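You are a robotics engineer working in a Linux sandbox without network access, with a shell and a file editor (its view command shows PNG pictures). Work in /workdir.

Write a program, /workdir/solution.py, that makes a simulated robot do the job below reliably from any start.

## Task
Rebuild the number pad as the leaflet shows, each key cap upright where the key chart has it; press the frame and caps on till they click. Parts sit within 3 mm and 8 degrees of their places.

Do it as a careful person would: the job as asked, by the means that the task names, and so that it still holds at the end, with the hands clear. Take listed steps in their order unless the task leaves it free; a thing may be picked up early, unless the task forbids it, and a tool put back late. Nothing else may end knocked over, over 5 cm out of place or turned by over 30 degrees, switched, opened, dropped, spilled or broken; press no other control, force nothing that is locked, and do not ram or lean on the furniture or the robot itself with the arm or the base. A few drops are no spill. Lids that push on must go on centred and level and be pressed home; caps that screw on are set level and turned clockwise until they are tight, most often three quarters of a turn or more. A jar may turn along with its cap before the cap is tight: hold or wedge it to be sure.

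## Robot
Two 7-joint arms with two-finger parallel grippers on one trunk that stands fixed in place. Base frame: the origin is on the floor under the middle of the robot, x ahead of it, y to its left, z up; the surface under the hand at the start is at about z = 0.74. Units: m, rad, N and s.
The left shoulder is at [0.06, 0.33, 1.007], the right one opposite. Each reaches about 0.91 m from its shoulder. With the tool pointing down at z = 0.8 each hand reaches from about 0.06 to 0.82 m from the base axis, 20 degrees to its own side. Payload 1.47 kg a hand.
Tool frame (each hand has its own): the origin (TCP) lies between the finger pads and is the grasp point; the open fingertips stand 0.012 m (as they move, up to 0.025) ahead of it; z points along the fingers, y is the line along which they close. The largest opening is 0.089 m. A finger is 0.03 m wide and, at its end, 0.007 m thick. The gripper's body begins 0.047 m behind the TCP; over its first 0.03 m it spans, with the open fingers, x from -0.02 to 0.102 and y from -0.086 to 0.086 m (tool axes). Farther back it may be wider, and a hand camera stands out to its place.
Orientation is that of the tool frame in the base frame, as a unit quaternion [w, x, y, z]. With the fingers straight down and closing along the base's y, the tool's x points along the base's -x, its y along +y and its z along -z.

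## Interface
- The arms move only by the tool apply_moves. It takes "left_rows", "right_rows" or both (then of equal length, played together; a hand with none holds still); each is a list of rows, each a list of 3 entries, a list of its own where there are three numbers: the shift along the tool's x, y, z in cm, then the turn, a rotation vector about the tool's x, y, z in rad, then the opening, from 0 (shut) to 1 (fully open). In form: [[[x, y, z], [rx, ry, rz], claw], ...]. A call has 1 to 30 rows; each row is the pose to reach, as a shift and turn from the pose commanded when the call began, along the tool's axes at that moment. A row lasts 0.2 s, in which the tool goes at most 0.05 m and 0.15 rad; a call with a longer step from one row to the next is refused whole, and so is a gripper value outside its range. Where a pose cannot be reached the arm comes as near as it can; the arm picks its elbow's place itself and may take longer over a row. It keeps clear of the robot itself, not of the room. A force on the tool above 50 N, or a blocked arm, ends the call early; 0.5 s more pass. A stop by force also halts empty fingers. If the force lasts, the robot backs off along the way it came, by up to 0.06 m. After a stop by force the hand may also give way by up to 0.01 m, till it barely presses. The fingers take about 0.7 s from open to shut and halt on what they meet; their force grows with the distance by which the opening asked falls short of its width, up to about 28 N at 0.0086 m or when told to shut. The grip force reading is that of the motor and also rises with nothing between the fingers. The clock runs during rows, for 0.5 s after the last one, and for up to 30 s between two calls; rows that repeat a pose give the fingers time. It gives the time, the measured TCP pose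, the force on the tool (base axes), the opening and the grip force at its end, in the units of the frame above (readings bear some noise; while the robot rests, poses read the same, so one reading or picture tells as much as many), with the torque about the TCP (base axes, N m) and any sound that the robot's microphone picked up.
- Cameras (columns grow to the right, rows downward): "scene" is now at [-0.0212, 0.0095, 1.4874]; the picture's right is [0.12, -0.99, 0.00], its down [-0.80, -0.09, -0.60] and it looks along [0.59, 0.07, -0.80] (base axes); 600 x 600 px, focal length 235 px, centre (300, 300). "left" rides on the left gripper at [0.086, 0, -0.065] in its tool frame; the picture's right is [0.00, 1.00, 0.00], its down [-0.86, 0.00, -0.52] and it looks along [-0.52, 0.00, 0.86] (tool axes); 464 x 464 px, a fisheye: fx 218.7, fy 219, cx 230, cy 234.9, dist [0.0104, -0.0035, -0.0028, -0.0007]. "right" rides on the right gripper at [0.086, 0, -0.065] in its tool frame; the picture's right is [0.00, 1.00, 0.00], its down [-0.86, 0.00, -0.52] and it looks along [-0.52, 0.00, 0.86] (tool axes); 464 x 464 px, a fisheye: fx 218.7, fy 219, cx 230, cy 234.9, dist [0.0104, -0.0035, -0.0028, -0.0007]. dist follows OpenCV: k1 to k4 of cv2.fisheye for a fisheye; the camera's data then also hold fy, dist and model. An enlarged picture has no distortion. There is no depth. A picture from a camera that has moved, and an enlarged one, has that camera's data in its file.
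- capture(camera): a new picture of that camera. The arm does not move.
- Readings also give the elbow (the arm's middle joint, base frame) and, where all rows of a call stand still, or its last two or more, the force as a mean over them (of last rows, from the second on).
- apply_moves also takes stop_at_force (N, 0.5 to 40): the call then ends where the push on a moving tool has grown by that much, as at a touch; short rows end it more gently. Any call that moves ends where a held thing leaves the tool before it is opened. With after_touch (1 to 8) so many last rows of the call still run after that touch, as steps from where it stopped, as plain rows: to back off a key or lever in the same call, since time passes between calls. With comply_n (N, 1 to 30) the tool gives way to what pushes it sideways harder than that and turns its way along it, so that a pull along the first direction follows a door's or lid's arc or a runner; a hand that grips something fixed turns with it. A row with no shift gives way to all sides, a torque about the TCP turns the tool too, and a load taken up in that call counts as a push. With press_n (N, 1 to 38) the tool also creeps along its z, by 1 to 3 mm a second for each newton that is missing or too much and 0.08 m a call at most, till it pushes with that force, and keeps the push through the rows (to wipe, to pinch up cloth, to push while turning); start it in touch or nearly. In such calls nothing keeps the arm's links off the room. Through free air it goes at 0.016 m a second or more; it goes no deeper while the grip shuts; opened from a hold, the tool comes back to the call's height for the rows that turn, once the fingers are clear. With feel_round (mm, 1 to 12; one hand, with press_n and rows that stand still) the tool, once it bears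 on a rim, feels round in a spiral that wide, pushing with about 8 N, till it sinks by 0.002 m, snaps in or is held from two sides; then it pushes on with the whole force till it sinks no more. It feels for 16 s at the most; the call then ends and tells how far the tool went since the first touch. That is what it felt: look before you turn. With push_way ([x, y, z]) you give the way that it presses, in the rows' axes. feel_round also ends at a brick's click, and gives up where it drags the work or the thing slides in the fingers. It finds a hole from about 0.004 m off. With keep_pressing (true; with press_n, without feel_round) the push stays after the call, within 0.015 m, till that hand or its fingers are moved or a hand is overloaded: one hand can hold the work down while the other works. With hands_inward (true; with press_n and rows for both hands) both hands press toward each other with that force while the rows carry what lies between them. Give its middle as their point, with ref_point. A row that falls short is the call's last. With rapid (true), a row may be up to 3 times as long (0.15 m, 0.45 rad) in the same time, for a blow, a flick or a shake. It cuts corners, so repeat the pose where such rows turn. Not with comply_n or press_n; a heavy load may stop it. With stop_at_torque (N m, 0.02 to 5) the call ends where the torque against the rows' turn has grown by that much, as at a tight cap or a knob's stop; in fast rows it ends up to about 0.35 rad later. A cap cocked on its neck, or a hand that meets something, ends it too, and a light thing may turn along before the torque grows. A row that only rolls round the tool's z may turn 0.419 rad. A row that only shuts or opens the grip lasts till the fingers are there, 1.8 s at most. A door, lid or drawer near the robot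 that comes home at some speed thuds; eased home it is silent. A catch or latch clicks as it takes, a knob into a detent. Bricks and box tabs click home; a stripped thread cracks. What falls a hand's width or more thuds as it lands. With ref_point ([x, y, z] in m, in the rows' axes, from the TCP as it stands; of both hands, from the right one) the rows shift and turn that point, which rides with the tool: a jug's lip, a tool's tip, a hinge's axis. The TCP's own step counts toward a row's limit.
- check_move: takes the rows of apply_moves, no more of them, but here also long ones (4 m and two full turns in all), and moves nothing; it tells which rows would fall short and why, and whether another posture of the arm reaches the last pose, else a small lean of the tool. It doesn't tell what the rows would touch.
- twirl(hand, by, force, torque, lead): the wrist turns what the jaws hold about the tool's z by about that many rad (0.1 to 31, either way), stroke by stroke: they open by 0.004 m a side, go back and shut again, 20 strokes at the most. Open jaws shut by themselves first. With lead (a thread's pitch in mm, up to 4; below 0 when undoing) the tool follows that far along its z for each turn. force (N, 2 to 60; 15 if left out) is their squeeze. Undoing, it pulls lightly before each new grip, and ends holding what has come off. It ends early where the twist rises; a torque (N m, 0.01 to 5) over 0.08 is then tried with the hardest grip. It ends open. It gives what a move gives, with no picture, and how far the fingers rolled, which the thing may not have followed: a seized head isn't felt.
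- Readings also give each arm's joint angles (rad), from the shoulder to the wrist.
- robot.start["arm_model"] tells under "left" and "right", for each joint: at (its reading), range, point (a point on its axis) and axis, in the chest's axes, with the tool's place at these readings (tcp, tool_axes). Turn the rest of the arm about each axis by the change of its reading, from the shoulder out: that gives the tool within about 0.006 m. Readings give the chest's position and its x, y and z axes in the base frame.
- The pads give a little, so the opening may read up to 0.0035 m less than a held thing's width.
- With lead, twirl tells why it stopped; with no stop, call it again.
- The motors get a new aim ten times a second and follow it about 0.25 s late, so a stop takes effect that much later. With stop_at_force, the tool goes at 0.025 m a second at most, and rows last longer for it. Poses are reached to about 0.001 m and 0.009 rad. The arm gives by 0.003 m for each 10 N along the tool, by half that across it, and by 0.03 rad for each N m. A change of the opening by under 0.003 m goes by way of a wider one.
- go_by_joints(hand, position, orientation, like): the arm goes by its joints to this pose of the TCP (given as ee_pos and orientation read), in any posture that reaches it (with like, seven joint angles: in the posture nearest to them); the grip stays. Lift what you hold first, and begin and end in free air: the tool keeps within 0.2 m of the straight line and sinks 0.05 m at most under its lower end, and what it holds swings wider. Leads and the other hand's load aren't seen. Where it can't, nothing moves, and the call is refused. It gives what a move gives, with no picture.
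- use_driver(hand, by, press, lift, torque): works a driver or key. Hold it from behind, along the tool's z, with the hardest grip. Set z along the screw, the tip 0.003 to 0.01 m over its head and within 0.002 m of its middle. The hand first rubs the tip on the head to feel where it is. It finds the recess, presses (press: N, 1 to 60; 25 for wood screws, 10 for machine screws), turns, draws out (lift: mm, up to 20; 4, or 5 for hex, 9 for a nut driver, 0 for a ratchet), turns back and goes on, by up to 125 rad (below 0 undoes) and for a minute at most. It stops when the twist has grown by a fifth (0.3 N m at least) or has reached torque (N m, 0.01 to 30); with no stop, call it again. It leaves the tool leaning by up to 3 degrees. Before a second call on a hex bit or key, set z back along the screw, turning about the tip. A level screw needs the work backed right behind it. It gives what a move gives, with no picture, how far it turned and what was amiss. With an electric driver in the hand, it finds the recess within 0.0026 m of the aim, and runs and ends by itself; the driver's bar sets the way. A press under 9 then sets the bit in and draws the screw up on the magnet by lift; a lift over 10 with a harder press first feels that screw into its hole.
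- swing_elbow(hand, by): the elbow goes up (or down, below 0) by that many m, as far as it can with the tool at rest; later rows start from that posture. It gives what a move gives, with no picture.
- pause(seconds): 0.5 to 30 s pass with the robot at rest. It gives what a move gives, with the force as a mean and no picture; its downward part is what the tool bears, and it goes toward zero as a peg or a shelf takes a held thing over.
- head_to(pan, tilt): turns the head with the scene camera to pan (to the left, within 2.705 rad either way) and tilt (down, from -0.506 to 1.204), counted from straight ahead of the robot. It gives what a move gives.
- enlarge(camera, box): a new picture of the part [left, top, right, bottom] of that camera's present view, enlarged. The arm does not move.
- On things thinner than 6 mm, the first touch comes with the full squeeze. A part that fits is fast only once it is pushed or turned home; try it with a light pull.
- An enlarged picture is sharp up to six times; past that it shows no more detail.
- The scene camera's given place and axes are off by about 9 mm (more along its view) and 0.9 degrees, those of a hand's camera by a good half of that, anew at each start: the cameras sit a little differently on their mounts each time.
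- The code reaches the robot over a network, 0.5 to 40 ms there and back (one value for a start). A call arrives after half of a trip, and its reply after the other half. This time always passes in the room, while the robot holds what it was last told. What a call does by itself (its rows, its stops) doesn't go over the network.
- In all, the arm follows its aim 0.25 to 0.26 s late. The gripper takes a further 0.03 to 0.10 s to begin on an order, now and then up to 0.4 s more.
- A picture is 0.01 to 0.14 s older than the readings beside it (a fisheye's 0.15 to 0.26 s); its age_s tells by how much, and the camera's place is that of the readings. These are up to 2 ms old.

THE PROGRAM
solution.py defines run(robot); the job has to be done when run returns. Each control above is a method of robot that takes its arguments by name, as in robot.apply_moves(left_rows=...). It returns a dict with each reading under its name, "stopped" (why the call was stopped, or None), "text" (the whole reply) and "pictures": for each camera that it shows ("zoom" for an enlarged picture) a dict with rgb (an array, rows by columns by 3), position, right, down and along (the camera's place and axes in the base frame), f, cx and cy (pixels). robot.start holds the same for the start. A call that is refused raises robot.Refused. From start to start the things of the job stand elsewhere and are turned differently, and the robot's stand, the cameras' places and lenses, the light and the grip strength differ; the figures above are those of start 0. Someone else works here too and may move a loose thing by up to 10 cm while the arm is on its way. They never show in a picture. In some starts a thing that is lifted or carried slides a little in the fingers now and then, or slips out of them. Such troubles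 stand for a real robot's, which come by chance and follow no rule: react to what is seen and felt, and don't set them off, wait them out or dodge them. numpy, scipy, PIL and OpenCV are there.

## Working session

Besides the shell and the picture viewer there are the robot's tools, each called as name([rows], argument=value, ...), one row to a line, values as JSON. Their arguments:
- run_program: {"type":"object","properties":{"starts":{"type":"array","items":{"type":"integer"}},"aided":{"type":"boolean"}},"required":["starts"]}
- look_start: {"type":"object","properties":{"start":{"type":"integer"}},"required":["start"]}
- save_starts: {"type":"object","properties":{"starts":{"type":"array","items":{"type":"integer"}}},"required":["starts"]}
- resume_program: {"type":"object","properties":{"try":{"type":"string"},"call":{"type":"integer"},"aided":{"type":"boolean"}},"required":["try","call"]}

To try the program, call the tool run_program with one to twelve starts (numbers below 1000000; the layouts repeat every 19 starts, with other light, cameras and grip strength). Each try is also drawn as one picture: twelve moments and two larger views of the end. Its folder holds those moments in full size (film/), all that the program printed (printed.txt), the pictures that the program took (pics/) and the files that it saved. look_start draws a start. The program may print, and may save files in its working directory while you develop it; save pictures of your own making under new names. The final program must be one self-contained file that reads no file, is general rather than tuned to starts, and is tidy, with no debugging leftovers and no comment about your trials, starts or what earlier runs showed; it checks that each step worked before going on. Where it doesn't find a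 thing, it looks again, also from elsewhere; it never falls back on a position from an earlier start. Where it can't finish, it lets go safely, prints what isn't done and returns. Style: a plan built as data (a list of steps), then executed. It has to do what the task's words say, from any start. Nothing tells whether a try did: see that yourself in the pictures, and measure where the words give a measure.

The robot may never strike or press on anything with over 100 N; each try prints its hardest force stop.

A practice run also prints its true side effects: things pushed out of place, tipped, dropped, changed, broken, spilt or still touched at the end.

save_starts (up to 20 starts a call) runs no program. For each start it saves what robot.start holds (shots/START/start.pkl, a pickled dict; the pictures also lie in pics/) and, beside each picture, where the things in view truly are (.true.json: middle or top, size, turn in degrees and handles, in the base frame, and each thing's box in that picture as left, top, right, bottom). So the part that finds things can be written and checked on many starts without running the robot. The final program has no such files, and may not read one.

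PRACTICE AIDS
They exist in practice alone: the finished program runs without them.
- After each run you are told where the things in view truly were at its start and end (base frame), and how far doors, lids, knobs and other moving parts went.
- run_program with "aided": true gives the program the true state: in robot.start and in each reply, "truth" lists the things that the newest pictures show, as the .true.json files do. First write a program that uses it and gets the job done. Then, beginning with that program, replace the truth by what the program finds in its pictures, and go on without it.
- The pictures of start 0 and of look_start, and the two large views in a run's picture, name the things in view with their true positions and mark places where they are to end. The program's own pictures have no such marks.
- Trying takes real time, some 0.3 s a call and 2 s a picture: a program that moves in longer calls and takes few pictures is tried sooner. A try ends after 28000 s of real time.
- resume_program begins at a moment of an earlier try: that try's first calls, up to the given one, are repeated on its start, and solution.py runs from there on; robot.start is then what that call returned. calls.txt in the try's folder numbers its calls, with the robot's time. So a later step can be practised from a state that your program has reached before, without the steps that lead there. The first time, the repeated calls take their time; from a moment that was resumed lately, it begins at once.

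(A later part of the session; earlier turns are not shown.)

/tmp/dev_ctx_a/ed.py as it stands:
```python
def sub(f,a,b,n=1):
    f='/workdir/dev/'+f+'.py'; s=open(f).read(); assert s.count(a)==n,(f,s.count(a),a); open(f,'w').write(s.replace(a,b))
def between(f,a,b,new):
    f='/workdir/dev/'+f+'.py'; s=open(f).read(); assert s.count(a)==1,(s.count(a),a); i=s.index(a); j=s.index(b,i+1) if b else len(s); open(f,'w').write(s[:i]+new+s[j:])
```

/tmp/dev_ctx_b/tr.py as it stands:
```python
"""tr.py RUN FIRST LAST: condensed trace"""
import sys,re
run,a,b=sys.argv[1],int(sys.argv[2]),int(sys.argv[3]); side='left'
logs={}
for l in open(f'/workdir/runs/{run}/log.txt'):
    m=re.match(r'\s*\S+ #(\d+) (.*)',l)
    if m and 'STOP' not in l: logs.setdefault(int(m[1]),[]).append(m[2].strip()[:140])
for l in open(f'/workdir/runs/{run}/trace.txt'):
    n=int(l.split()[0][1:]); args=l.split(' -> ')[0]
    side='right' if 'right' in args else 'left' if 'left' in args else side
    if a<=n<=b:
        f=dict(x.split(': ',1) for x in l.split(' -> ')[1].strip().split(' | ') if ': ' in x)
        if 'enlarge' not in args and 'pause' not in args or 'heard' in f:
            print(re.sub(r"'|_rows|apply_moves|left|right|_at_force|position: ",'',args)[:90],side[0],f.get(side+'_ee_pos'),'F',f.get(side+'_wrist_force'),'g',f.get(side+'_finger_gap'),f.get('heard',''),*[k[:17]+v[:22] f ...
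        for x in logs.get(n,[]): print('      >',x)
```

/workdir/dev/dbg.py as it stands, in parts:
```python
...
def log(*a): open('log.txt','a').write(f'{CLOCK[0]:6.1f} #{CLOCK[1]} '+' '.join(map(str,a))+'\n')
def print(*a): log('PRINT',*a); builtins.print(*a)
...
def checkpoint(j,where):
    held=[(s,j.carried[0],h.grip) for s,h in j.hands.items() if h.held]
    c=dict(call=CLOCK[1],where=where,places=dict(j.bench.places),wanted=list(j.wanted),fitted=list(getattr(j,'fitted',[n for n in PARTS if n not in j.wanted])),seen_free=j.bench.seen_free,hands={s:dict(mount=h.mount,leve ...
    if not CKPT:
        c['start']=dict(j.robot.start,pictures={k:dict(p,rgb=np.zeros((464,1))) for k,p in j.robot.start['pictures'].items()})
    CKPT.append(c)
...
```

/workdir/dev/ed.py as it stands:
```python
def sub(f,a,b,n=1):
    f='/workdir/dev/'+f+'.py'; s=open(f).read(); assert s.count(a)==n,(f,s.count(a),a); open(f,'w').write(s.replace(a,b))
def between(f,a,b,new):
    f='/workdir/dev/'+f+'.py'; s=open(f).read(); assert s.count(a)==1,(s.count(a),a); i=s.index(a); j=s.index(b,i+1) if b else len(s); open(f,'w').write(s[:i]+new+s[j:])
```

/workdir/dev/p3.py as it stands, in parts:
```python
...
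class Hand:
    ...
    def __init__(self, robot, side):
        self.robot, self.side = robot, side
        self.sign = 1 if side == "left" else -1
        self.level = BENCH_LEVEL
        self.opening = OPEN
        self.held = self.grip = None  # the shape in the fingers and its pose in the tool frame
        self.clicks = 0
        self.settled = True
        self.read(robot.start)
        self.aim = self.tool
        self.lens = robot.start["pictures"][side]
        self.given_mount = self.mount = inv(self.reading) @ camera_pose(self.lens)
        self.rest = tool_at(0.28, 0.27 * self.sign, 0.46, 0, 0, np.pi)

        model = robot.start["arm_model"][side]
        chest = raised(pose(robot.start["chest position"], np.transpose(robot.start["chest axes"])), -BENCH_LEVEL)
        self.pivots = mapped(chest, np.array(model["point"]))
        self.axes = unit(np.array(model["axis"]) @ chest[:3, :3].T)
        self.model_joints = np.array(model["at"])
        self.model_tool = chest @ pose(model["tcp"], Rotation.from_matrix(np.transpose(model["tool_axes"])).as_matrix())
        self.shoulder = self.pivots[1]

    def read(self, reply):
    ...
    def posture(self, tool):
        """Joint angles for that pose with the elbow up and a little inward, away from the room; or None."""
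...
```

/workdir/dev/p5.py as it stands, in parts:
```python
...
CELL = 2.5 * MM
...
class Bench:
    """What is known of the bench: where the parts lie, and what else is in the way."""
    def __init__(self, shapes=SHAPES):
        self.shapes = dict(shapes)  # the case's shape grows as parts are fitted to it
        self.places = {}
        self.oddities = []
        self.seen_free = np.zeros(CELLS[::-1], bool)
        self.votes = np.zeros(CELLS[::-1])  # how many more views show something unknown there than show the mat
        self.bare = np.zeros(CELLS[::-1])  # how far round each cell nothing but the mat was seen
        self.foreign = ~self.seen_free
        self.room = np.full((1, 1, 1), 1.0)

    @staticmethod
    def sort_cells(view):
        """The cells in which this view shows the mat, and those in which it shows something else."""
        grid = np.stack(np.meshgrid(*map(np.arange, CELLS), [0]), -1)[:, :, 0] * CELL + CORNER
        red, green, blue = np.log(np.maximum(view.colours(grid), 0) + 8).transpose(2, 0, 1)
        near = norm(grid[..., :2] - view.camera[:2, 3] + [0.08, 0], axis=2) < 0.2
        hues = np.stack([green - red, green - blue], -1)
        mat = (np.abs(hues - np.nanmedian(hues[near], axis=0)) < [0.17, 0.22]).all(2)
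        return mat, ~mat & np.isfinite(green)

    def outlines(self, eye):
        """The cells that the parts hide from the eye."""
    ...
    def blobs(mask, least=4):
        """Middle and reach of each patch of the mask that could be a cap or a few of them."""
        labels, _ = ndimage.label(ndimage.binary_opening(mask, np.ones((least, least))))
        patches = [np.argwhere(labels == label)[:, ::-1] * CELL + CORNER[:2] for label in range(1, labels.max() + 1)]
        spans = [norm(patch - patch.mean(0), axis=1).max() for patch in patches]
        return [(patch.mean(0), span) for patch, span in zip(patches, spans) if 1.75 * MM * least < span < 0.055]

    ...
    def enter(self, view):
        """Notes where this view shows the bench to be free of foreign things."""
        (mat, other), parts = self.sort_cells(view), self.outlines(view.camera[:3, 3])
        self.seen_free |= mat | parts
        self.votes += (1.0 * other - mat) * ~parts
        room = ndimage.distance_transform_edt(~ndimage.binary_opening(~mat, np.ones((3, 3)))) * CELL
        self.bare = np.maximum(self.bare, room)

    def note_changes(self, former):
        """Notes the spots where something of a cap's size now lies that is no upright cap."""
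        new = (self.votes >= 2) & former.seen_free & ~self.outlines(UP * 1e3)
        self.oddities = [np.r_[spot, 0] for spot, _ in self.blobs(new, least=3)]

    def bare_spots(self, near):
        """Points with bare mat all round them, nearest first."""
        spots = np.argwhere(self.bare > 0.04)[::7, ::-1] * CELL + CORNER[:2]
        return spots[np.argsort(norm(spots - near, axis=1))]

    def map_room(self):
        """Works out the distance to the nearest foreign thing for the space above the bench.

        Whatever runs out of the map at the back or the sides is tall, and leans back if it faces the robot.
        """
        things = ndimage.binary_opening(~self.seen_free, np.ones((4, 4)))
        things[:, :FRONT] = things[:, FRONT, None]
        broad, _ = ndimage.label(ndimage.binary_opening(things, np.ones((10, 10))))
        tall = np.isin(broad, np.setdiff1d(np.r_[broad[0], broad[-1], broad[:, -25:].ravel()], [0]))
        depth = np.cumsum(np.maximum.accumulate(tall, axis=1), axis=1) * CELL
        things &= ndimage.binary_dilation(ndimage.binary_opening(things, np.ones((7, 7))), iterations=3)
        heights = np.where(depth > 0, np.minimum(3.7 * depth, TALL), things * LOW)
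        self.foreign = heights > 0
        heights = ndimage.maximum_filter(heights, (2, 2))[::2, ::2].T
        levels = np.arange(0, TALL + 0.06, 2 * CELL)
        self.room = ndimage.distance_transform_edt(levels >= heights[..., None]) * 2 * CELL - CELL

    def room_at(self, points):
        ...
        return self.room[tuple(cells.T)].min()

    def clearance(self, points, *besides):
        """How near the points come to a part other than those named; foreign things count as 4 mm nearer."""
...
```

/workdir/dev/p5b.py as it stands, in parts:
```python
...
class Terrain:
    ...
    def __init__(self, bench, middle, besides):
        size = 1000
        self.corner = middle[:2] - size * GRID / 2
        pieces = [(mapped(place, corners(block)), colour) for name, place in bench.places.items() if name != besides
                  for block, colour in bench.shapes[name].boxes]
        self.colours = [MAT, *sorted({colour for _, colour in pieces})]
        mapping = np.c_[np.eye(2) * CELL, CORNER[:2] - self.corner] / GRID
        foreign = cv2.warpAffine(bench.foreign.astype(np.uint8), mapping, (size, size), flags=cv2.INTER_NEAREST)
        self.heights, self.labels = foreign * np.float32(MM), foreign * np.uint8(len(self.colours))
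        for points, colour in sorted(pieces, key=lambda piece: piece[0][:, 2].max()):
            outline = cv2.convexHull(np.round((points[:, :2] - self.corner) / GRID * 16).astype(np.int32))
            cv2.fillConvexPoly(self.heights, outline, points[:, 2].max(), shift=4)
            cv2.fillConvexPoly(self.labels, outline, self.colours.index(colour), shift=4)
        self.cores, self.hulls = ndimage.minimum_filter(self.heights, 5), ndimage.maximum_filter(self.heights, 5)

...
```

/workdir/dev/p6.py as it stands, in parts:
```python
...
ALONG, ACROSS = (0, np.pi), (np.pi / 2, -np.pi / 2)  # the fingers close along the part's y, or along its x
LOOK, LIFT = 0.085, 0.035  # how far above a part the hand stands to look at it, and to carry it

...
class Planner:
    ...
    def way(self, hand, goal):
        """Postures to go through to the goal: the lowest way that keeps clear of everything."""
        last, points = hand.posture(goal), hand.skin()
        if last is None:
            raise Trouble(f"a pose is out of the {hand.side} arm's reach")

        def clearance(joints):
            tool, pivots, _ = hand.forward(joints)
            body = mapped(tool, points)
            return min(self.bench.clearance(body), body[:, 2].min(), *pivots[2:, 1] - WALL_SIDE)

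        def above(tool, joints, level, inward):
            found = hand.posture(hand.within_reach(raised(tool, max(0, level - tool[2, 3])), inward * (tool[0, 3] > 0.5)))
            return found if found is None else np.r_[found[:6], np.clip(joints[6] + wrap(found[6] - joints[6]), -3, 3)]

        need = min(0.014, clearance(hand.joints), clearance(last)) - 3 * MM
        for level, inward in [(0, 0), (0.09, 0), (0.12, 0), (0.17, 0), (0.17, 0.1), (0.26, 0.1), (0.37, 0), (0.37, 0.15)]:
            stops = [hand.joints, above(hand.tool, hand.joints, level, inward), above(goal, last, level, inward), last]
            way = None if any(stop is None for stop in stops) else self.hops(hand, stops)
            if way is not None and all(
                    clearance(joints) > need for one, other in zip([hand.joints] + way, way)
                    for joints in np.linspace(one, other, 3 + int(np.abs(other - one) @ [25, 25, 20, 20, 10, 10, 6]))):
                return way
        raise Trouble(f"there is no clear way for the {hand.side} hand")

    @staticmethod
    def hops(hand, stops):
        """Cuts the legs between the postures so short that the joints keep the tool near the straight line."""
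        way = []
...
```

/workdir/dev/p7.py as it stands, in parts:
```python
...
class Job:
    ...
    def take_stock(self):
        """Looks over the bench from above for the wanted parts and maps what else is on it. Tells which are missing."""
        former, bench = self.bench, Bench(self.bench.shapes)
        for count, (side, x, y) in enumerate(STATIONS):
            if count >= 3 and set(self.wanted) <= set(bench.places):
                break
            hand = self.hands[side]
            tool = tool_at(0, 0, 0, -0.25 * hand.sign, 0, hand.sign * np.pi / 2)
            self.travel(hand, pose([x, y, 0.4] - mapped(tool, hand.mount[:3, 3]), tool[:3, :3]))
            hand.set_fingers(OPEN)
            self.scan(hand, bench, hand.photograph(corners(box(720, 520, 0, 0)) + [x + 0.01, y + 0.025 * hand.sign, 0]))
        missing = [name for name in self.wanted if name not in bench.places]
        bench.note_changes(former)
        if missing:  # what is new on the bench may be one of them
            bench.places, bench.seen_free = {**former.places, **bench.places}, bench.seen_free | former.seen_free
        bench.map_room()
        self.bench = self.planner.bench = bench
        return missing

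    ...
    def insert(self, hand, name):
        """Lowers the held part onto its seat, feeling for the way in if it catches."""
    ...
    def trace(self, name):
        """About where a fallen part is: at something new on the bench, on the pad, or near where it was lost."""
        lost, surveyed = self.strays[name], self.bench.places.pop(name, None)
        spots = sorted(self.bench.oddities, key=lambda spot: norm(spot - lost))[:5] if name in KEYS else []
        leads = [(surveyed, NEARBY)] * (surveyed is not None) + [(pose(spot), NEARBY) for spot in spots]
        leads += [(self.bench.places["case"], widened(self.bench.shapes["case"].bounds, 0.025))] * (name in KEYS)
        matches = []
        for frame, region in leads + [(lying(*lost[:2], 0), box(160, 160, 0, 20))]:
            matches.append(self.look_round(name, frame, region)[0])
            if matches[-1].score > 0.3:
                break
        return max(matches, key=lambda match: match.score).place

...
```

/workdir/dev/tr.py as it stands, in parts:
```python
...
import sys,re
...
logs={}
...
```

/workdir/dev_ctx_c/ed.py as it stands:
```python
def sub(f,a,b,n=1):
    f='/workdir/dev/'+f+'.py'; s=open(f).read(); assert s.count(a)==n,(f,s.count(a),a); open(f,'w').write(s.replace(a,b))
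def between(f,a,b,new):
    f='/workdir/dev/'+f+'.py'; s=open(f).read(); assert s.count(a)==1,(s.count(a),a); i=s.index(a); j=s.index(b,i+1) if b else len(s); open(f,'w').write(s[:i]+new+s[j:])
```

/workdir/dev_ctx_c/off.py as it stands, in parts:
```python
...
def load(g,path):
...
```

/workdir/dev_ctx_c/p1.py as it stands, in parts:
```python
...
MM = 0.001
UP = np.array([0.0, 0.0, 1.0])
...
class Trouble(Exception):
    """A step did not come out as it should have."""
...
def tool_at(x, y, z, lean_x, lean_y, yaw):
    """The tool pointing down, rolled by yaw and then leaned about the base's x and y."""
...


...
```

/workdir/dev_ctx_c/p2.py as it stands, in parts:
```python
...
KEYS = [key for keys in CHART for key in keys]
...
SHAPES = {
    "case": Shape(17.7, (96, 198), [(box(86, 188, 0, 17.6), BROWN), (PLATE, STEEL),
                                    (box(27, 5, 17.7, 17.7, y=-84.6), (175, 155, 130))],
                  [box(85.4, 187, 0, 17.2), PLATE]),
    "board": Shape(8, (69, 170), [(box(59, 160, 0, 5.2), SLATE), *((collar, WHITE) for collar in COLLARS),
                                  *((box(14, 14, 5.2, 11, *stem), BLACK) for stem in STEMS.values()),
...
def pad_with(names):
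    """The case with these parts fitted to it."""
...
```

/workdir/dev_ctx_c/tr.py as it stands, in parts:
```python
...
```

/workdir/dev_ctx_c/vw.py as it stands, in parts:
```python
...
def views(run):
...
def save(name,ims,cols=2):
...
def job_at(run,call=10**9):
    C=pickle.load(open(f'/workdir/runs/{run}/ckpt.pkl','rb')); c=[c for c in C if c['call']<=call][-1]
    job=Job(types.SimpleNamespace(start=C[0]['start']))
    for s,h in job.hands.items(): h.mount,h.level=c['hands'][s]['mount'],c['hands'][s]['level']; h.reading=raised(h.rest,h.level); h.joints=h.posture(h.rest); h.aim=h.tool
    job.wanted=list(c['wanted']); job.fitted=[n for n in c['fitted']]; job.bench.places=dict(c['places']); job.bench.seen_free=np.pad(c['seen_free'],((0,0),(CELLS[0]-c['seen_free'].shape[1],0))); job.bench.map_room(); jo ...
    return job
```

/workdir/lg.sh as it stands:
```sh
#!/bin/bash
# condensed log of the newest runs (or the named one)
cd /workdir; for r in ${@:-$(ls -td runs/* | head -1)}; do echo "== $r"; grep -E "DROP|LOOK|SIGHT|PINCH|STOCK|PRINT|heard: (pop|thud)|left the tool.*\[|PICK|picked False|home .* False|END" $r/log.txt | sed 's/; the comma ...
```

run_program(starts=[57,59,61,63], aided=true)

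```text
start 57: the program ran to its end; ended at 3215 s after 2401 calls; force stops 0; side effects: none; picture: runs/030_start57/film.png
truly, at the start (base frame, m): keypad case middle [0.614, 0.052, 0.753], turned -101.0 degrees; switch board middle [0.631, 0.184, 0.746], turned -85.0 degrees; top frame middle [0.549, 0.304, 0.752], turned 105.0 degrees; key cap middle [0.631, -0.081, 0.746], turned -151.0 degrees; key cap middle [0.376, 0.048, 0.746], turned -123.0 degrees; key cap middle [0.729, -0.062, 0.746], turned 35.0 degrees; key cap middle [0.441, -0.023, 0.746], turned 64.0 degrees; key cap middle [0.581, -0.043, 0.746], turned -78.0 degrees; key cap middle [0.746, 0.16, 0.746], turned 175.0 degrees; key cap middle [0.448, -0.167, 0.746], turned 141.0 degrees; key cap middle [0.701, -0.127, 0.746], turned -107.0 degrees; key cap middle [0.519, -0.157, 0.746], turned 81.0 degrees; key cap middle [0.684, -0.185, 0.746], turned 37.0 degrees; key cap middle [0.444, 0.059, 0.746], turned -155.0 degrees; key cap middle [0.467, 0.179, 0.746], turned -4.0 degrees; key cap middle [0.584, -0.123, 0.746], turned 78.0 degrees
truly, at the end (base frame, m): keypad case middle [0.614, 0.052, 0.753], turned -100.0 degrees; switch board middle [0.614, 0.052, 0.763], turned -101.0 degrees; top frame middle [0.614, 0.052, 0.771], turned -100.0 degrees; key cap middle [0.675, 0.06, 0.778], turned -101.0 degrees; key cap middle [0.671, 0.041, 0.778], turned -100.0 degrees; key cap middle [0.668, 0.022, 0.778], turned -101.0 degrees; key cap middle [0.646, 0.066, 0.778], turned -101.0 degrees; key cap middle [0.642, 0.046, 0.778], turned -101.0 degrees; key cap middle [0.639, 0.027, 0.778], turned -101.0 degrees; key cap middle [0.617, 0.071, 0.778], turned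 -101.0 degrees; key cap middle [0.613, 0.052, 0.778], turned -101.0 degrees; key cap middle [0.61, 0.033, 0.778], turned -101.0 degrees; key cap middle [0.588, 0.077, 0.778], turned -100.0 degrees; key cap middle [0.584, 0.057, 0.778], turned -101.0 degrees; key cap middle [0.581, 0.038, 0.778], turned -100.0 degrees; key cap middle [0.469, 0.07, 0.746], turned -100.0 degrees
Trouble while trying to set the switch board on the case's pegs: stopped (left hand): the held thing left the tool; the commanded pose is now the measured one.
Trouble while trying to press the frame on: forced drop.
Trouble while trying to press on the cap 5: forced drop.
Trouble while trying to press on the cap 6: a pose is out of the left arm's reach.
Trouble while trying to press on the cap 2: forced drop.
Trouble while trying to press on the cap 3: forced drop.
Trouble while trying to press on the cap +: forced drop.
Trouble while trying to press on the cap ENTER: forced drop.
Trouble while trying to press on the cap ENTER: there is no clear way for the right hand.
Trouble while trying to press on the cap ENTER: there is no clear way for the right hand.
Trouble while trying to press on the cap ENTER: there is no clear way for the right hand.
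Trouble while trying to press on the cap ENTER: there is no clear way for the right hand.
Trouble while trying to press on the cap ENTER: there is no clear way for the right hand.
Trouble while trying to press on the cap ENTER: there is no clear way for the right hand.
Trouble while trying to press on the cap ENTER: there is no clear way for the right hand.
Trouble while trying to take the hands clear: there is no clear way for the right hand.
Trouble while trying to take the hands clear: there is no clear way for the right hand.
Trouble while trying to take the hands clear: there is no clear way for the right hand.
Trouble while trying to take the hands clear: there is no clear way for the right hand.
Trouble while trying to take the hands clear: there is no clear way for the right hand.
Trouble while trying to take the hands clear: there is no clear way for the right hand.
Trouble while trying to take the hands clear: there is no clear way for the right hand.
Trouble while trying to take the hands clear: there is no clear way for the right hand.
Not done: press on the cap ENTER; check the finished pad.

start 59: the program ran to its end; ended at 2840 s after 1752 calls; force stops 0; side effects: none; picture: runs/030_start59/film.png
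truly, at the start (base frame, m): keypad case middle [0.653, -0.051, 0.753], turned -106.0 degrees; switch board middle [0.566, 0.069, 0.746], turned -86.0 degrees; top frame middle [0.65, 0.175, 0.752], turned -93.0 degrees; key cap middle [0.5, -0.121, 0.746], turned 164.0 degrees; key cap middle [0.523, -0.226, 0.746], turned 133.0 degrees; key cap middle [0.475, -0.181, 0.746], turned 180.0 degrees; key cap middle [0.665, -0.263, 0.746], turned 91.0 degrees; key cap middle [0.408, -0.077, 0.746], turned -46.0 degrees; key cap middle [0.488, -0.349, 0.746], turned -75.0 degrees; key cap middle [0.606, -0.207, 0.746], turned 43.0 degrees; key cap middle [0.433, -0.313, 0.746], turned -15.0 degrees; key cap middle [0.58, -0.355, 0.746], turned 67.0 degrees; key cap middle [0.449, -0.231, 0.746], turned 37.0 degrees; key cap middle [0.676, -0.181, 0.746], turned 21.0 degrees; key cap middle [0.476, -0.075, 0.746], turned -33.0 degrees; key cap middle [0.374, -0.282, 0.746], turned -84.0 degrees
truly, at the end (base frame, m): keypad case middle [0.639, -0.05, 0.753], turned -106.0 degrees; switch board middle [0.639, -0.05, 0.763], turned -107.0 degrees; top frame middle [0.639, -0.05, 0.771], turned -106.0 degrees; key cap middle [0.7, -0.058, 0.779], turned -97.0 degrees; key cap middle [0.523, -0.226, 0.746], turned 133.0 degrees; key cap middle [0.475, -0.181, 0.746], turned 180.0 degrees; key cap middle [0.665, -0.263, 0.746], turned 91.0 degrees; key cap middle [0.408, -0.077, 0.746], turned -46.0 degrees; key cap middle [0.488, -0.349, 0.746], turned -75.0 degrees; key cap middle [0.606, -0.207, 0.746], turned 43.0 degrees; key cap middle [0.433, -0.313, 0.746], turned -15.0 degrees; key cap middle [0.58, -0.355, 0.746], turned 67.0 degrees; key cap middle [0.449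, -0.231, 0.746], turned 37.0 degrees; key cap middle [0.679, -0.19, 0.746], turned 33.0 degrees; key cap middle [0.476, -0.075, 0.746], turned -33.0 degrees; key cap middle [0.374, -0.282, 0.746], turned -84.0 degrees
Trouble while trying to set the switch board on the case's pegs: forced drop.
Trouble while trying to press the frame on: forced drop.
Trouble while trying to press on the cap 7: forced drop.
Trouble while trying to press on the cap 7: no hand can get at 7.
Trouble while trying to press on the cap 7: no hand can get at 7.
Trouble while trying to press on the cap 7: no hand can get at 7.
Trouble while trying to press on the cap 7: no hand can get at 7.
Trouble while trying to press on the cap 7: no hand can get at 7.
Trouble while trying to press on the cap 7: no hand can get at 7.
Trouble while trying to press on the cap 7: no hand can get at 7.
Not done: press on the cap 7; press on the cap 8; press on the cap 9; press on the cap 4; press on the cap 5; press on the cap 6; press on the cap 1; press on the cap 2; press on the cap 3; press on the cap 0; press on the cap +; press on the cap DEL; press on the cap ENTER; check the finished pad.

start 61: the program ran to its end; ended at 1042 s after 739 calls; force stops 0; side effects: none; picture: runs/030_start61/film.png
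truly, at the start (base frame, m): keypad case middle [0.596, -0.01, 0.753], turned -90.0 degrees; switch board middle [0.613, 0.088, 0.746], turned -91.0 degrees; top frame middle [0.521, 0.234, 0.752], turned -96.0 degrees; key cap middle [0.738, -0.017, 0.746], turned -55.0 degrees; key cap middle [0.534, -0.152, 0.746], turned -19.0 degrees; key cap middle [0.452, -0.151, 0.746], turned 111.0 degrees; key cap middle [0.675, 0.208, 0.746], turned -76.0 degrees; key cap middle [0.481, -0.248, 0.746], turned 134.0 degrees; key cap middle [0.652, -0.287, 0.746], turned 139.0 degrees; key cap middle [0.569, -0.093, 0.746], turned -7.0 degrees; key cap middle [0.473, -0.071, 0.746], turned 100.0 degrees; key cap middle [0.45, 0.008, 0.746], turned -163.0 degrees; key cap middle [0.627, -0.136, 0.746], turned 130.0 degrees; key cap middle [0.623, 0.147, 0.746], turned 161.0 degrees; key cap middle [0.565, -0.212, 0.746], turned -25.0 degrees; key cap middle [0.669, -0.115, 0.746], turned -100.0 degrees
truly, at the end (base frame, m): keypad case middle [0.596, -0.01, 0.753], turned -90.0 degrees; switch board middle [0.595, -0.01, 0.763], turned -90.0 degrees; top frame middle [0.596, -0.01, 0.771], turned -90.0 degrees; key cap middle [0.653, 0.01, 0.778], turned -90.0 degrees; key cap middle [0.653, -0.01, 0.778], turned -90.0 degrees; key cap middle [0.653, -0.029, 0.778], turned -90.0 degrees; key cap middle [0.58, 0.089, 0.746], turned 52.0 degrees; key cap middle [0.481, -0.248, 0.746], turned 134.0 degrees; key cap middle [0.652, -0.287, 0.746], turned 139.0 degrees; key cap middle [0.569, -0.093, 0.746], turned -7.0 degrees; key cap middle [0.473, -0.071, 0.746], turned 100.0 degrees; key cap middle [0.45, 0.008, 0.746], turned -163.0 degrees; key cap middle [0.627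, -0.136, 0.746], turned 130.0 degrees; key cap middle [0.623, 0.147, 0.746], turned 161.0 degrees; key cap middle [0.565, -0.212, 0.746], turned -25.0 degrees; key cap middle [0.669, -0.115, 0.746], turned -100.0 degrees
Trouble while trying to set the switch board on the case's pegs: forced drop.
Trouble while trying to press on the cap 4: forced drop.
Trouble while trying to press on the cap 4: there is no clear way for the right hand.
Trouble while trying to press on the cap 4: there is no clear way for the right hand.
Trouble while trying to press on the cap 4: there is no clear way for the right hand.
Trouble while trying to press on the cap 4: there is no clear way for the right hand.
Trouble while trying to press on the cap 4: there is no clear way for the right hand.
Trouble while trying to press on the cap 4: there is no clear way for the right hand.
Trouble while trying to press on the cap 4: there is no clear way for the right hand.
Trouble while trying to take the hands clear: there is no clear way for the right hand.
Trouble while trying to take the hands clear: there is no clear way for the right hand.
Trouble while trying to take the hands clear: there is no clear way for the right hand.
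Trouble while trying to take the hands clear: there is no clear way for the right hand.
Trouble while trying to take the hands clear: there is no clear way for the right hand.
Trouble while trying to take the hands clear: there is no clear way for the right hand.
Trouble while trying to take the hands clear: there is no clear way for the right hand.
Trouble while trying to take the hands clear: there is no clear way for the right hand.
Not done: press on the cap 4; press on the cap 5; press on the cap 6; press on the cap 1; press on the cap 2; press on the cap 3; press on the cap 0; press on the cap +; press on the cap DEL; press on the cap ENTER; check the finished pad.

start 63: the program ran to its end; ended at 2313 s after 1714 calls; force stops 0; side effects: none; picture: runs/030_start63/film.png
truly, at the start (base frame, m): keypad case middle [0.657, 0.01, 0.753], turned -98.0 degrees; switch board middle [0.67, 0.12, 0.746], turned -84.0 degrees; top frame middle [0.641, 0.239, 0.752], turned -87.0 degrees; key cap middle [0.526, -0.03, 0.746], turned 48.0 degrees; key cap middle [0.642, -0.18, 0.746], turned -95.0 degrees; key cap middle [0.461, 0.067, 0.746], turned -68.0 degrees; key cap middle [0.42, -0.105, 0.746], turned -17.0 degrees; key cap middle [0.487, -0.193, 0.746], turned -9.0 degrees; key cap middle [0.475, 0.104, 0.746], turned -2.0 degrees; key cap middle [0.76, -0.086, 0.746], turned -178.0 degrees; key cap middle [0.532, 0.06, 0.746], turned -7.0 degrees; key cap middle [0.593, -0.082, 0.746], turned 148.0 degrees; key cap middle [0.541, -0.123, 0.746], turned 107.0 degrees; key cap middle [0.693, -0.087, 0.746], turned -90.0 degrees; key cap middle [0.582, -0.245, 0.746], turned 67.0 degrees; key cap middle [0.493, -0.293, 0.746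], turned 4.0 degrees
truly, at the end (base frame, m): keypad case middle [0.613, 0.011, 0.753], turned -97.0 degrees; switch board middle [0.613, 0.011, 0.763], turned -97.0 degrees; top frame middle [0.613, 0.011, 0.771], turned -97.0 degrees; key cap middle [0.673, 0.023, 0.778], turned -97.0 degrees; key cap middle [0.67, 0.004, 0.778], turned -96.0 degrees; key cap middle [0.668, -0.016, 0.778], turned -97.0 degrees; key cap middle [0.644, 0.027, 0.778], turned -97.0 degrees; key cap middle [0.641, 0.007, 0.778], turned -97.0 degrees; key cap middle [0.64, -0.03, 0.778], turned -90.0 degrees; key cap middle [0.76, -0.086, 0.746], turned -178.0 degrees; key cap middle [0.529, 0.11, 0.746], turned -7.0 degrees; key cap middle [0.593, -0.082, 0.746], turned 148.0 degrees; key cap middle [0.541, -0.123, 0.746], turned 107.0 degrees; key cap middle [0.69, -0.111, 0.746], turned -90.0 degrees; key cap middle [0.582, -0.245, 0.746], turned 67.0 degrees; key cap middle [0.493, -0.293, 0.746], turned 4.0 degrees
Trouble while trying to set the switch board on the case's pegs: case is not where it was.
Trouble while trying to set the switch board on the case's pegs: forced drop.
Trouble while trying to press on the cap 6: forced drop.
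Trouble while trying to press on the cap 6: no hand can get at 6.
Trouble while trying to press on the cap 6: no hand can get at 6.
Trouble while trying to press on the cap 6: no hand can get at 6.
Trouble while trying to press on the cap 6: no hand can get at 6.
Trouble while trying to press on the cap 6: no hand can get at 6.
Trouble while trying to press on the cap 6: no hand can get at 6.
Trouble while trying to press on the cap 6: no hand can get at 6.
Not done: press on the cap 6; press on the cap 1; press on the cap 2; press on the cap 3; press on the cap 0; press on the cap +; press on the cap DEL; press on the cap ENTER; check the finished pad.
```

```bash
cd /workdir; ls -la runs/030_start59 | head -20; for s in 57 59 61 63; do ./lg.sh runs/030_start$s | grep -v "PICK\|STOCK missing \[\]" | awk '!/no clear way|no hand can get/ || !seen++' | cut -c1-150 | awk '/no hand can get/{print; exit} {print}' | tail -$([ $s = 57 ] && echo 40 || echo 12); done
```

```text
total 157636
drwxr-xr-x  4 agent agent      4096 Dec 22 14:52 .
drwxr-xr-x 93 agent agent      4096 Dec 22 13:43 ..
-rw-r--r--  1 agent agent     39988 Jan  1  1970 calls.txt
-rw-r--r--  1 agent agent   1499860 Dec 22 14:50 ckpt.pkl
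drwxr-xr-x  2 agent agent      4096 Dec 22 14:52 film
-rw-r--r--  1 agent agent   1071706 Jan  1  1970 film.png
-rw-r--r--  1 agent agent     55696 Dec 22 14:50 log.txt
drwxr-xr-x  2 agent agent     36864 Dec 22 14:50 pics
-rw-r--r--  1 agent agent       954 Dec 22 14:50 printed.txt
-rw-r--r--  1 agent agent     99980 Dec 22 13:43 solution.py
-rw-r--r--  1 agent agent    855043 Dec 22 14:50 trace.txt
-rw-r--r--  1 agent agent 157719425 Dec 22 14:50 views.pkl
2190.2 #1603 PRINT Trouble while trying to press on the cap 3: forced drop.
2256.1 #1666   STOCK missing ['3'] odd [[879.0, -92.0], [916.0, -73.0], [517.0, -48.0], [818.0, 254.0], [827.0, 319.0], [844.0, 300.0], [869.0, 336.0]
2288.4 #1690   LOOK 3 4 views size [60. 60.] score 0.56 [113.6 -76.9   8.4] tilt 104 err [-0.4 -0.  -0.6] true tilt 106
2308.4 #1706   LOOK 3 4 views size [60. 60.] score 0.56 [113.7 -77.    8.4] tilt 104 err [-0.5 -0.1 -0.6] true tilt 106
2308.4 #1706   SIGHT 3 False
2308.4 #1706   PINCH 3 right cost 5.6 open 28 lean -0.25 lay 1.05 then tilt 29 spot [520. -50.]
2366.0 #1742   LOOK 3 4 views size [60. 60.] score 0.74 [115.9 -75.2   6.5] tilt 0 err [-0.2  0.5  0.5] true tilt 0
2366.0 #1742   SIGHT 3 True
2520.6 #1869 DROP + seat [  9.4 -30.1]
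2525.3 #1874 PRINT Trouble while trying to press on the cap +: forced drop.
2583.5 #1930   STOCK missing ['+'] odd [[880.0, -92.0], [916.0, -73.0], [826.0, 308.0], [842.0, 349.0], [870.0, 359.0], [849.0, 446.0], [870.0, 436.0]
2589.5 #1933   LOOK + 0 views size [60. 60.] score 0.00 [ 92.7 287.8   6.5] tilt 0 err [ 211.7 -114.5  -31.5] true tilt 0
2589.5 #1933   LOOK + 0 views size [60. 60.] score 0.00 [ 66.8 320.2   6.5] tilt 0 err [248.2 -94.9 -31.5] true tilt 0
2609.1 #1951   LOOK + 4 views size [60. 60.] score 0.00 [-263.5  207.1   11.8] tilt 109 err [190.7 212.5 -26.2] true tilt 0
2635.5 #1967   LOOK + 4 views size [60. 60.] score 0.00 [-299.2  218.1   13.5] tilt 63 err [208.1 245.6 -24.5] true tilt 0
2661.5 #1983   LOOK + 4 views size [60. 60.] score 0.00 [-343.7  224.9   12.9] tilt 66 err [223.  288.2 -25.1] true tilt 0
2687.3 #2001   LOOK + 4 views size [136.2 238.2] score 0.50 [ -5.7 -20.1  37.6] tilt 85 err [ 0.  -0.1 -1.4] true tilt 81
2714.3 #2017   LOOK + 4 views size [60. 60.] score 0.61 [ -5.5 -20.6  38.3] tilt 79 err [-0.5 -0.2 -0.7] true tilt 81
2714.3 #2017   SIGHT + False
2714.3 #2017   PINCH + left cost 18.4 open 28 lean -0.25 lay 0.50 then tilt 72 spot [610. 150.]
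2765.9 #2051   LOOK + 4 views size [60. 60.] score 0.16 [-93.8 -26.    9.4] tilt 88 err [-0.6 -0.5  0.4] true tilt 106
2765.9 #2051   SIGHT + False
2765.9 #2051   PINCH + left cost 5.1 open 28 lean -0.25 lay 1.05 then tilt 13 spot [610. 150.]
2823.8 #2088   LOOK + 4 views size [60. 60.] score 0.21 [-99.2 -22.1   8.4] tilt 103 err [-0.7  0.2  2.4] true tilt 0
2823.8 #2088   SIGHT + True
2976.4 #2215 DROP ENTER seat [ -3.3 -51.6]
2981.1 #2220 PRINT Trouble while trying to press on the cap ENTER: forced drop.
3031.2 #2276   STOCK missing ['ENTER'] odd [[881.0, -94.0], [912.0, -76.0], [820.0, 266.0], [836.0, 316.0], [839.0, 344.0], [877.0, 353.0], [896.0, 38
3055.3 #2297   LOOK ENTER 4 views size [60. 60.] score 0.02 [-216.8  214.1   29.4] tilt 59 err [189.3 165.7  -8.6] true tilt 0
3055.3 #2297   LOOK ENTER 0 views size [60. 60.] score 0.00 [ 94.8 288.8   6.5] tilt 0 err [ 212.6 -116.4  -31.5] true tilt 0
3083.9 #2315   LOOK ENTER 4 views size [60. 60.] score 0.00 [-274.3  210.8   23.2] tilt 44 err [196.6 222.7 -14.8] true tilt 0
3083.9 #2315   LOOK ENTER 0 views size [60. 60.] score 0.00 [ 71.1 316.6   6.5] tilt 0 err [244.3 -98.2 -31.5] true tilt 0
3111.4 #2331   LOOK ENTER 4 views size [60. 60.] score 0.00 [-292.4  212.7   30.2] tilt 83 err [201.8 240.2  -7.8] true tilt 0
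3137.7 #2349   LOOK ENTER 4 views size [136.2 238.2] score 0.90 [ -0.3 -49.7  35.1] tilt 50 err [-0.6  0.1  1.1] true tilt 53
3162.8 #2365   LOOK ENTER 4 views size [60. 60.] score 0.99 [ -0.4 -49.2  34.7] tilt 47 err [-0.1  0.1  0.7] true tilt 53
3162.8 #2365   SIGHT ENTER False
3162.8 #2365   PINCH ENTER right cost 5.3 open 67 lean 0.25 lay -0.25 then tilt 18 spot [470.  70.]
3199.0 #2387 PRINT Trouble while trying to press on the cap ENTER: there is no clear way for the right hand.
3214.9 #2401 PRINT Not done: press on the cap ENTER; check the finished pad.
3214.9 #2401 END real 4080
 761.8 #517   LOOK frame 4 views size [60. 60.] score 1.01 [ 68.6 -19.2  26.7] tilt 20 err [ 0.1  0.3 -0.3] true tilt 20
 761.8 #517   SIGHT frame False
 822.5 #559   LOOK frame 4 views size [60. 60.] score 0.94 [-109.4  -53.8   12.5] tilt 0 err [-0.5  0.7  0.5] true tilt 0
 822.5 #559   SIGHT frame True
 974.5 #661 DROP 7 seat [-18.8  51.5]
 979.4 #666 PRINT Trouble while trying to press on the cap 7: forced drop.
1117.2 #749   STOCK missing ['7'] odd [[934.0, -170.0], [823.0, 250.0], [819.0, 288.0], [843.0, 287.0], [855.0, 356.0], [916.0, 378.0], [919.0, 431.0]
1136.3 #755   LOOK 7 0 views size [60. 60.] score 0.00 [ 31.7 317.4   6.5] tilt 0 err [255.4  19.7   0.5] true tilt 0
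1157.4 #771   LOOK 7 2 views size [60. 60.] score 0.32 [-338.6   84.2   10.1] tilt 110 err [115.8 309.  -28.9] true tilt 96
1179.1 #783   LOOK 7 2 views size [60. 60.] score 0.32 [-338.6   85.9   10.3] tilt 111 err [117.5 308.5 -28.7] true tilt 96
1179.1 #783   SIGHT 7 False
1179.1 #783 PRINT Trouble while trying to press on the cap 7: no hand can get at 7.
 879.0 #634   LOOK 4 0 views size [60. 60.] score 0.00 [-502.9  244.8    6.5] tilt 0 err [216.4 346.2   0.5] true tilt 0
 879.0 #634   LOOK 4 0 views size [60. 60.] score 0.00 [-503.5  267.9    6.5] tilt 0 err [239.5 346.8   0.5] true tilt 0
 899.4 #650   LOOK 4 4 views size [136.2 238.2] score 0.87 [-14.9  11.6  32.9] tilt 112 err [-0.3 -0.   0.9] true tilt 105
 928.5 #669   LOOK 4 4 views size [60. 60.] score 0.88 [-15.   11.9  32. ] tilt 107 err [-0.1  0.1  0. ] true tilt 105
 928.5 #669   SIGHT 4 False
 928.5 #669   PINCH 4 left cost 9.5 open 28 lean -0.25 lay -0.30 then tilt 104 spot [600.  90.]
 974.8 #700   LOOK 4 4 views size [60. 60.] score 0.53 [-99.5   5.8   8.4] tilt 104 err [-0.3 -0.4 -0.6] true tilt 106
 974.8 #700   SIGHT 4 False
 974.8 #700   PINCH 4 right cost 5.6 open 28 lean -0.25 lay 1.05 then tilt 29 spot [580.  90.]
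1025.3 #725 PRINT Trouble while trying to press on the cap 4: there is no clear way for the right hand.
1041.9 #739 PRINT Not done: press on the cap 4; press on the cap 5; press on the cap 6; press on the cap 1; press on the cap 2; press on the cap 3; pr
1041.9 #739 END real 1335
1087.2 #846   LOOK 6 4 views size [60. 60.] score 1.04 [-307.4  186.     8.4] tilt 161 err [162.7 270.  -29.6] true tilt 0
1087.2 #846   SIGHT 6 False
1087.2 #846   PINCH 6 left cost 9.7 open 28 lean 0.75 lay -0.25 then tilt 104 spot [710. 290.]
1129.6 #874   LOOK 6 4 views size [60. 60.] score 0.96 [-319.3  192.8    9. ] tilt 110 err [170.8 280.9 -29. ] true tilt 0
1129.6 #874   SIGHT 6 False
1129.6 #874   PINCH 6 left cost 11.8 open 28 lean -0.50 lay -0.50 then tilt 110 spot [710. 300.]
1177.2 #898   LOOK 6 4 views size [60. 60.] score 0.90 [-319.2  194.7    8.9] tilt 111 err [172.7 280.6 -29.1] true tilt 0
1177.2 #898   SIGHT 6 False
1177.2 #898   PINCH 6 left cost 14.4 open 31 lean -0.50 lay -0.50 then tilt 111 spot [710. 300.]
1224.0 #925   LOOK 6 4 views size [60. 60.] score 0.42 [-287.7  212.1    7.7] tilt 2 err [186.1 247.2 -30.3] true tilt 0
1224.0 #925   SIGHT 6 False
1224.0 #925 PRINT Trouble while trying to press on the cap 6: no hand can get at 6.
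```

```bash
cd /workdir/dev; cat > /tmp/a.py <<'E'
import sys; sys.path.insert(0,'/workdir/dev')
from vw import *
V=views('030_start63'); S=[v for v in V if v.d['who'][-1]=='take_stock']
print([v.d['call'] for v in S])
job=job_at('030_start63',780); former=job.bench
n=[v for v in S if 750<v.d['call']<845][:7]
b=Bench(former.shapes); b.places=dict(n[-1].d['places'])
for v in n: b.enter(v)
im=np.zeros((*b.votes.shape,3),np.uint8); im[...,0]=np.clip(b.votes*60,0,255); im[...,1]=former.seen_free*100; im[...,2]=former.foreign*200
b.note_changes(former); print(np.array(b.oddities)[:,:2]*1000,[round(former.room_at(o[None])*1000) for o in b.oddities])
im=cv2.resize(im.transpose(1,0,2)[::-1,::-1].copy(),None,fx=1.6,fy=1.6,interpolation=cv2.INTER_NEAREST)
L=[v for v in V if v.d['who'][-1]=='look_round' and 828<v.d['call']<847]
save('/tmp/o2.png',[cv2.resize(v.rgb.astype(np.uint8),(253,253)) for v in L[:4]],2)
save('/tmp/o.png',[im,cv2.imread('/tmp/o2.png')[...,::-1]],2)
E
python3 /tmp/a.py; grep -n "DROP 6" ../runs/030_start63/log.txt;  python3 tr.py 030_start61 716 726 | cut -c1-150; grep -E "^#(72[0-5]) " ../runs/030_start61/trace.txt | grep -o "^#[0-9]*\|right_joint angles: [^|]*" | paste - - | tail -2;  grep -E "^#2387 " ../runs/030_start57/trace.txt | grep -o "^#[0-9]*\|right_joint angles: [^|]*" | paste - - 
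```

```text
[8, 13, 20, 96, 117, 129, 209, 233, 245, 295, 317, 330, 408, 431, 443, 715, 735, 755, 763, 783, 794, 806, 933, 949, 964, 972, 989, 1008, 1022, 1069, 1083, 1105, 1111, 1121, 1133, 1148, 1195, 1208, 1224, 1232, 1243, 1254, 1265, 1314, 1330, 1350, 1361, 1376, 1391, 1401, 1448, 1465, 1487, 1495, 1515, 1526, 1538, 1586, 1602, 1616, 1622, 1637, 1654, 1667]
[[233.73 -39.89]
 [241.64  -9.4 ]
 [235.44  67.57]
 [191.11 211.94]
 [186.25 233.75]
 [832.42 274.33]
 [837.28 394.03]
 [846.39 437.7 ]
 [916.5  421.  ]
 [870.37 481.52]
 [828.14 488.01]
 [831.36 510.79]
 [938.21 511.79]] [430, 457, 459, 426, 421, 12, 42, 2, 8, 9, 2, 18, 72]
239: 900.6 #700 DROP 6 seat [25.8 22.3]
#716  {: (4, [-0.83, -0.02, -3.34], [0.001, -0.003, 0.001], 0.0)} r [0.5886, 0.0907, 0.8047] F [0.9, -0.1, 0.7] g 0.0175 
      > set down [580.  90.]
#717 go_by_joints {hand: , position: [0.5652583185839835, 0.10608276388272775, 0.804140043 r [0.5649, 0.1063, 0.8041] F [-0.7, 0.2, 0.0] g 0.0175 
#718 go_by_joints {hand: , position: [0.5417151552822337, 0.12145741322944886, 0.803491827 r [0.5417, 0.1215, 0.8032] F [0.4, 0.1, 0.0] g 0.0175 
#719 go_by_joints {hand: , position: [0.5183063861783976, 0.13682045799489773, 0.803000867 r [0.518, 0.1366, 0.8027] F [-0.1, -0.2, -0.6] g 0.0175 
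#720  {: (14, [0.0, 0.0, 5.43], [0.0, -0.0, -0.0], 0.0), stop: 6} r [0.5551, 0.1087, 0.7765] F [0.5, -0.4, -0.1] g 0.0175 
#721  {: (12, [-0.09, -0.01, 1.7], [-0.0, 0.0, 0.001], 0.0), stop: 3} r [0.5674, 0.0989, 0.7676] F [0.2, -0.4, -0.3] g 0.0175 
#722  {: (1, [0.0, 0.0, -0.0], [0.0, -0.0, -0.0], 0.311)} r [0.5673, 0.0991, 0.7674] F [-0.4, -1.0, -0.4] g 0.0279 
#724  {: (5, [-0.0, 0.0, -4.02], [0.0, -0.0, -0.0], 0.311)} r [0.5391, 0.1207, 0.7865] F [-0.8, -0.1, 0.6] g 0.0279 
#725  {: (4, [0.0, 0.0, -13.05], [0.0, -0.0, 0.0], 0.311)} r [0.4484, 0.1903, 0.8497] F [0.8, 0.0, 0.9] g 0.0279 
      > PRINT Trouble while trying to press on the cap 4: there is no clear way for the right hand.
      > RECOVER
#724	right_joint angles: [1.367, 1.112, -0.513, 1.246, -0.642, 1.136, 2.087] 
#725	right_joint angles: [1.491, 1.098, -0.478, 1.051, -0.581, 1.417, 2.035] 
#2387	right_joint angles: [1.354, 0.379, -0.492, 1.998, -0.072, 0.689, -1.993] 
```

View /tmp/o.png

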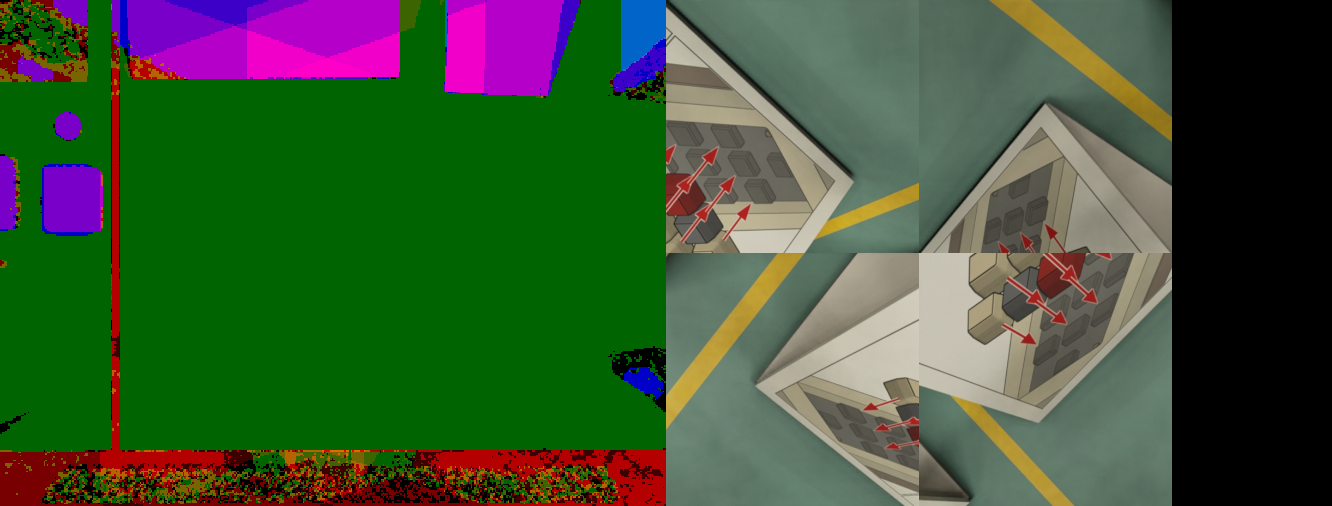

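```bash
cd /workdir/dev; python3 - <<'E'
from ed import *
sub('p5',"        self.foreign = ~self.seen_free\n","        self.clutter = self.seen_free.copy()  # on or next to foreign things, where no fallen part can be made out\n")
between('p5',"    def note_changes(","    def bare_spots",'''    def note_changes(self, former, complete):
        """Notes where something of a cap's size has newly turned up; with all parts found, such a thing is foreign."""
        beside_parts = ndimage.binary_dilation(self.outlines(UP * 1e3), iterations=1)
        new = (self.votes >= 2) & ~former.clutter & ~beside_parts
        self.oddities = [np.r_[spot, 0] for spot, _ in self.blobs(new & former.seen_free, least=3)]
        if complete:
            things = np.pad(((self.votes > 0) | ~self.seen_free) & ~beside_parts, 3, "edge")
            things = ndimage.binary_opening(ndimage.binary_closing(things, np.ones((3, 3))), np.ones((6, 6)))
            self.clutter = ndimage.distance_transform_edt(~things)[3:-3, 3:-3] * CELL < 0.018
        else:
            self.clutter, self.seen_free = former.clutter, self.seen_free | former.seen_free
            self.places = {**former.places, **self.places}

''')
sub('p5',"        self.foreign = heights > 0\n","        self.clutter |= depth > 0\n")
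sub('p5b',"bench.foreign.astype","bench.clutter.astype")
between('p7',"        bench.note_changes(former)","        bench.map_room()","        bench.note_changes(former, complete=not missing)\n")
sub('p7',"[:5] if name in KEYS else []","[:3] if name in KEYS else []")
between('p6',"        need = min(0.014, clearance(hand.joints)","    @staticmethod\n    def hops",'''        need = min(0.014, clearance(hand.joints), clearance(last)) - 3 * MM
        hub = np.r_[hand.posture(hand.hub)[:6], (hand.joints[6] + last[6]) / 2]
        for margin, via, (level, inward) in itertools.product((need, min(need, 0)), ([], [hub]), DETOURS):
            stops = [hand.joints, above(hand.tool, hand.joints, level, inward), *via,
                     above(goal, last, level, inward), last]
            way = None if any(stop is None for stop in stops) else self.hops(hand, stops)
            if way is not None and all(
                    clearance(joints) > margin for one, other in zip([hand.joints] + way, way)
                    for joints in np.linspace(one, other, 3 + int(np.abs(other - one) @ [25, 25, 20, 20, 10, 10, 6]))):
                return way
        raise Trouble(f"there is no clear way for the {hand.side} hand")

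''')
sub('p6',"LOOK, LIFT = ","DETOURS = [(0, 0), (0.09, 0), (0.12, 0), (0.17, 0), (0.17, 0.1), (0.26, 0.1), (0.37, 0), (0.37, 0.15)]  # up to, inward\nLOOK, LIFT = ")
sub('p3',"        self.rest = tool_at(0.28, 0.27 * self.sign, 0.46, 0, 0, np.pi)\n","        self.rest = tool_at(0.28, 0.27 * self.sign, 0.46, 0, 0, np.pi)\n        self.hub = tool_at(0.48, 0.1 * self.sign, 0.25, 0, 0, np.pi)  # in the open, for ways round\n")
sub('dbg',"seen_free=j.bench.seen_free,","seen_free=j.bench.seen_free,clutter=j.bench.clutter,")
sub('vw',"job.bench.map_room();","job.bench.clutter=c.get('clutter',job.bench.clutter); job.bench.map_room();")
E
cat > /tmp/a.py <<'E'
import sys; sys.path.insert(0,'/workdir/dev')
from vw import *
import re
ims=[]
for run in ('030_start57','030_start59','030_start61','030_start63'):
    V=views(run); S=[v for v in V if v.d['who'][-1]=='take_stock']; del V
    stocks=[(int(m[1]),eval(m[2])) for m in re.finditer(r'#(\d+)\s+STOCK missing (\[[^\]]*\])',open(f'/workdir/runs/{run}/log.txt').read())]
    C=pickle.load(open(f'/workdir/runs/{run}/ckpt.pkl','rb'))
    A=views(run); prev=0; former=Bench(); print(run)
    for call,missing in stocks:
        n=[v for v in S if prev<v.d['call']<=call]; prev=call
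        nxt=[v for v in A if v.d['call']>call]
        if not nxt: break
        d=nxt[0].d
        b=Bench({**SHAPES,'case':pad_with(tuple(d['fitted']))}); b.places={k:p for k,p in d['places'].items() if k not in missing}
        for v in n: b.enter(v)
        b.note_changes(former,not missing); b.map_room(); former=b
        if missing or b.oddities: print('  ',call,missing,[np.round(o[:2]*1000).astype(int).tolist() for o in b.oddities])
    im=np.zeros((*b.votes.shape,3),np.uint8); im[...,0]=np.clip(b.votes*60,0,255); im[...,1]=former.seen_free*100; im[...,2]=former.clutter*200
    ims.append(im.transpose(1,0,2)[::-1,::-1].copy()); del A,S
save('/tmp/o.png',ims,2)
E
python3 /tmp/a.py
```

```text
030_start57
   420 ['7'] [[630, -87], [163, 270], [622, 386]]
   612 [] [[622, 386], [872, 406]]
   952 ['5'] [[803, 281], [825, 319], [894, 436]]
   1379 ['2'] [[815, 299]]
   1666 ['3'] [[517, -48], [822, 313], [817, 354], [874, 440], [890, 438]]
   1930 ['+'] [[820, 325], [870, 436]]
   2276 ['ENTER'] [[820, 327], [837, 334]]
030_start59
   259 ['case'] [[936, -180], [825, 286], [855, 351]]
   749 ['7'] [[936, -181], [835, 288], [859, 346]]
   860 ['7'] [[936, -180], [835, 288], [860, 348], [356, 489]]
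   969 ['7'] [[936, -180], [835, 288], [877, 342], [854, 347], [356, 492]]
   1279 ['7'] [[935, -182], [835, 288], [860, 347], [354, 495]]
   1463 ['7'] [[835, 288], [860, 344], [354, 494]]
   1584 ['7'] [[835, 288], [859, 345]]
   1705 ['7'] [[835, 288], [861, 346]]
030_start61
   126 [] [[162, 274], [236, 338], [559, 500]]
   221 ['1'] [[569, -93], [618, -67], [559, -62]]
   332 [] [[335, 508]]
   628 ['4'] []
030_start63
   330 [] [[722, -14]]
   809 ['6'] [[840, 394], [934, 509]]
   1024 ['6'] [[396, 336], [841, 395], [933, 486], [944, 502], [284, 510]]
   1150 ['6'] [[243, 75], [399, 336], [840, 394], [869, 426], [938, 501]]
   1269 ['6'] [[243, 75], [399, 336], [840, 395], [285, 509]]
   1403 ['6'] [[243, 76], [400, 337], [841, 395], [935, 490], [288, 507], [943, 508]]
   1541 ['6'] [[243, 76], [400, 337], [840, 395], [876, 442], [288, 507], [936, 507]]
   1670 ['6'] [[405, 337], [842, 394], [931, 490], [945, 503], [284, 509]]
```

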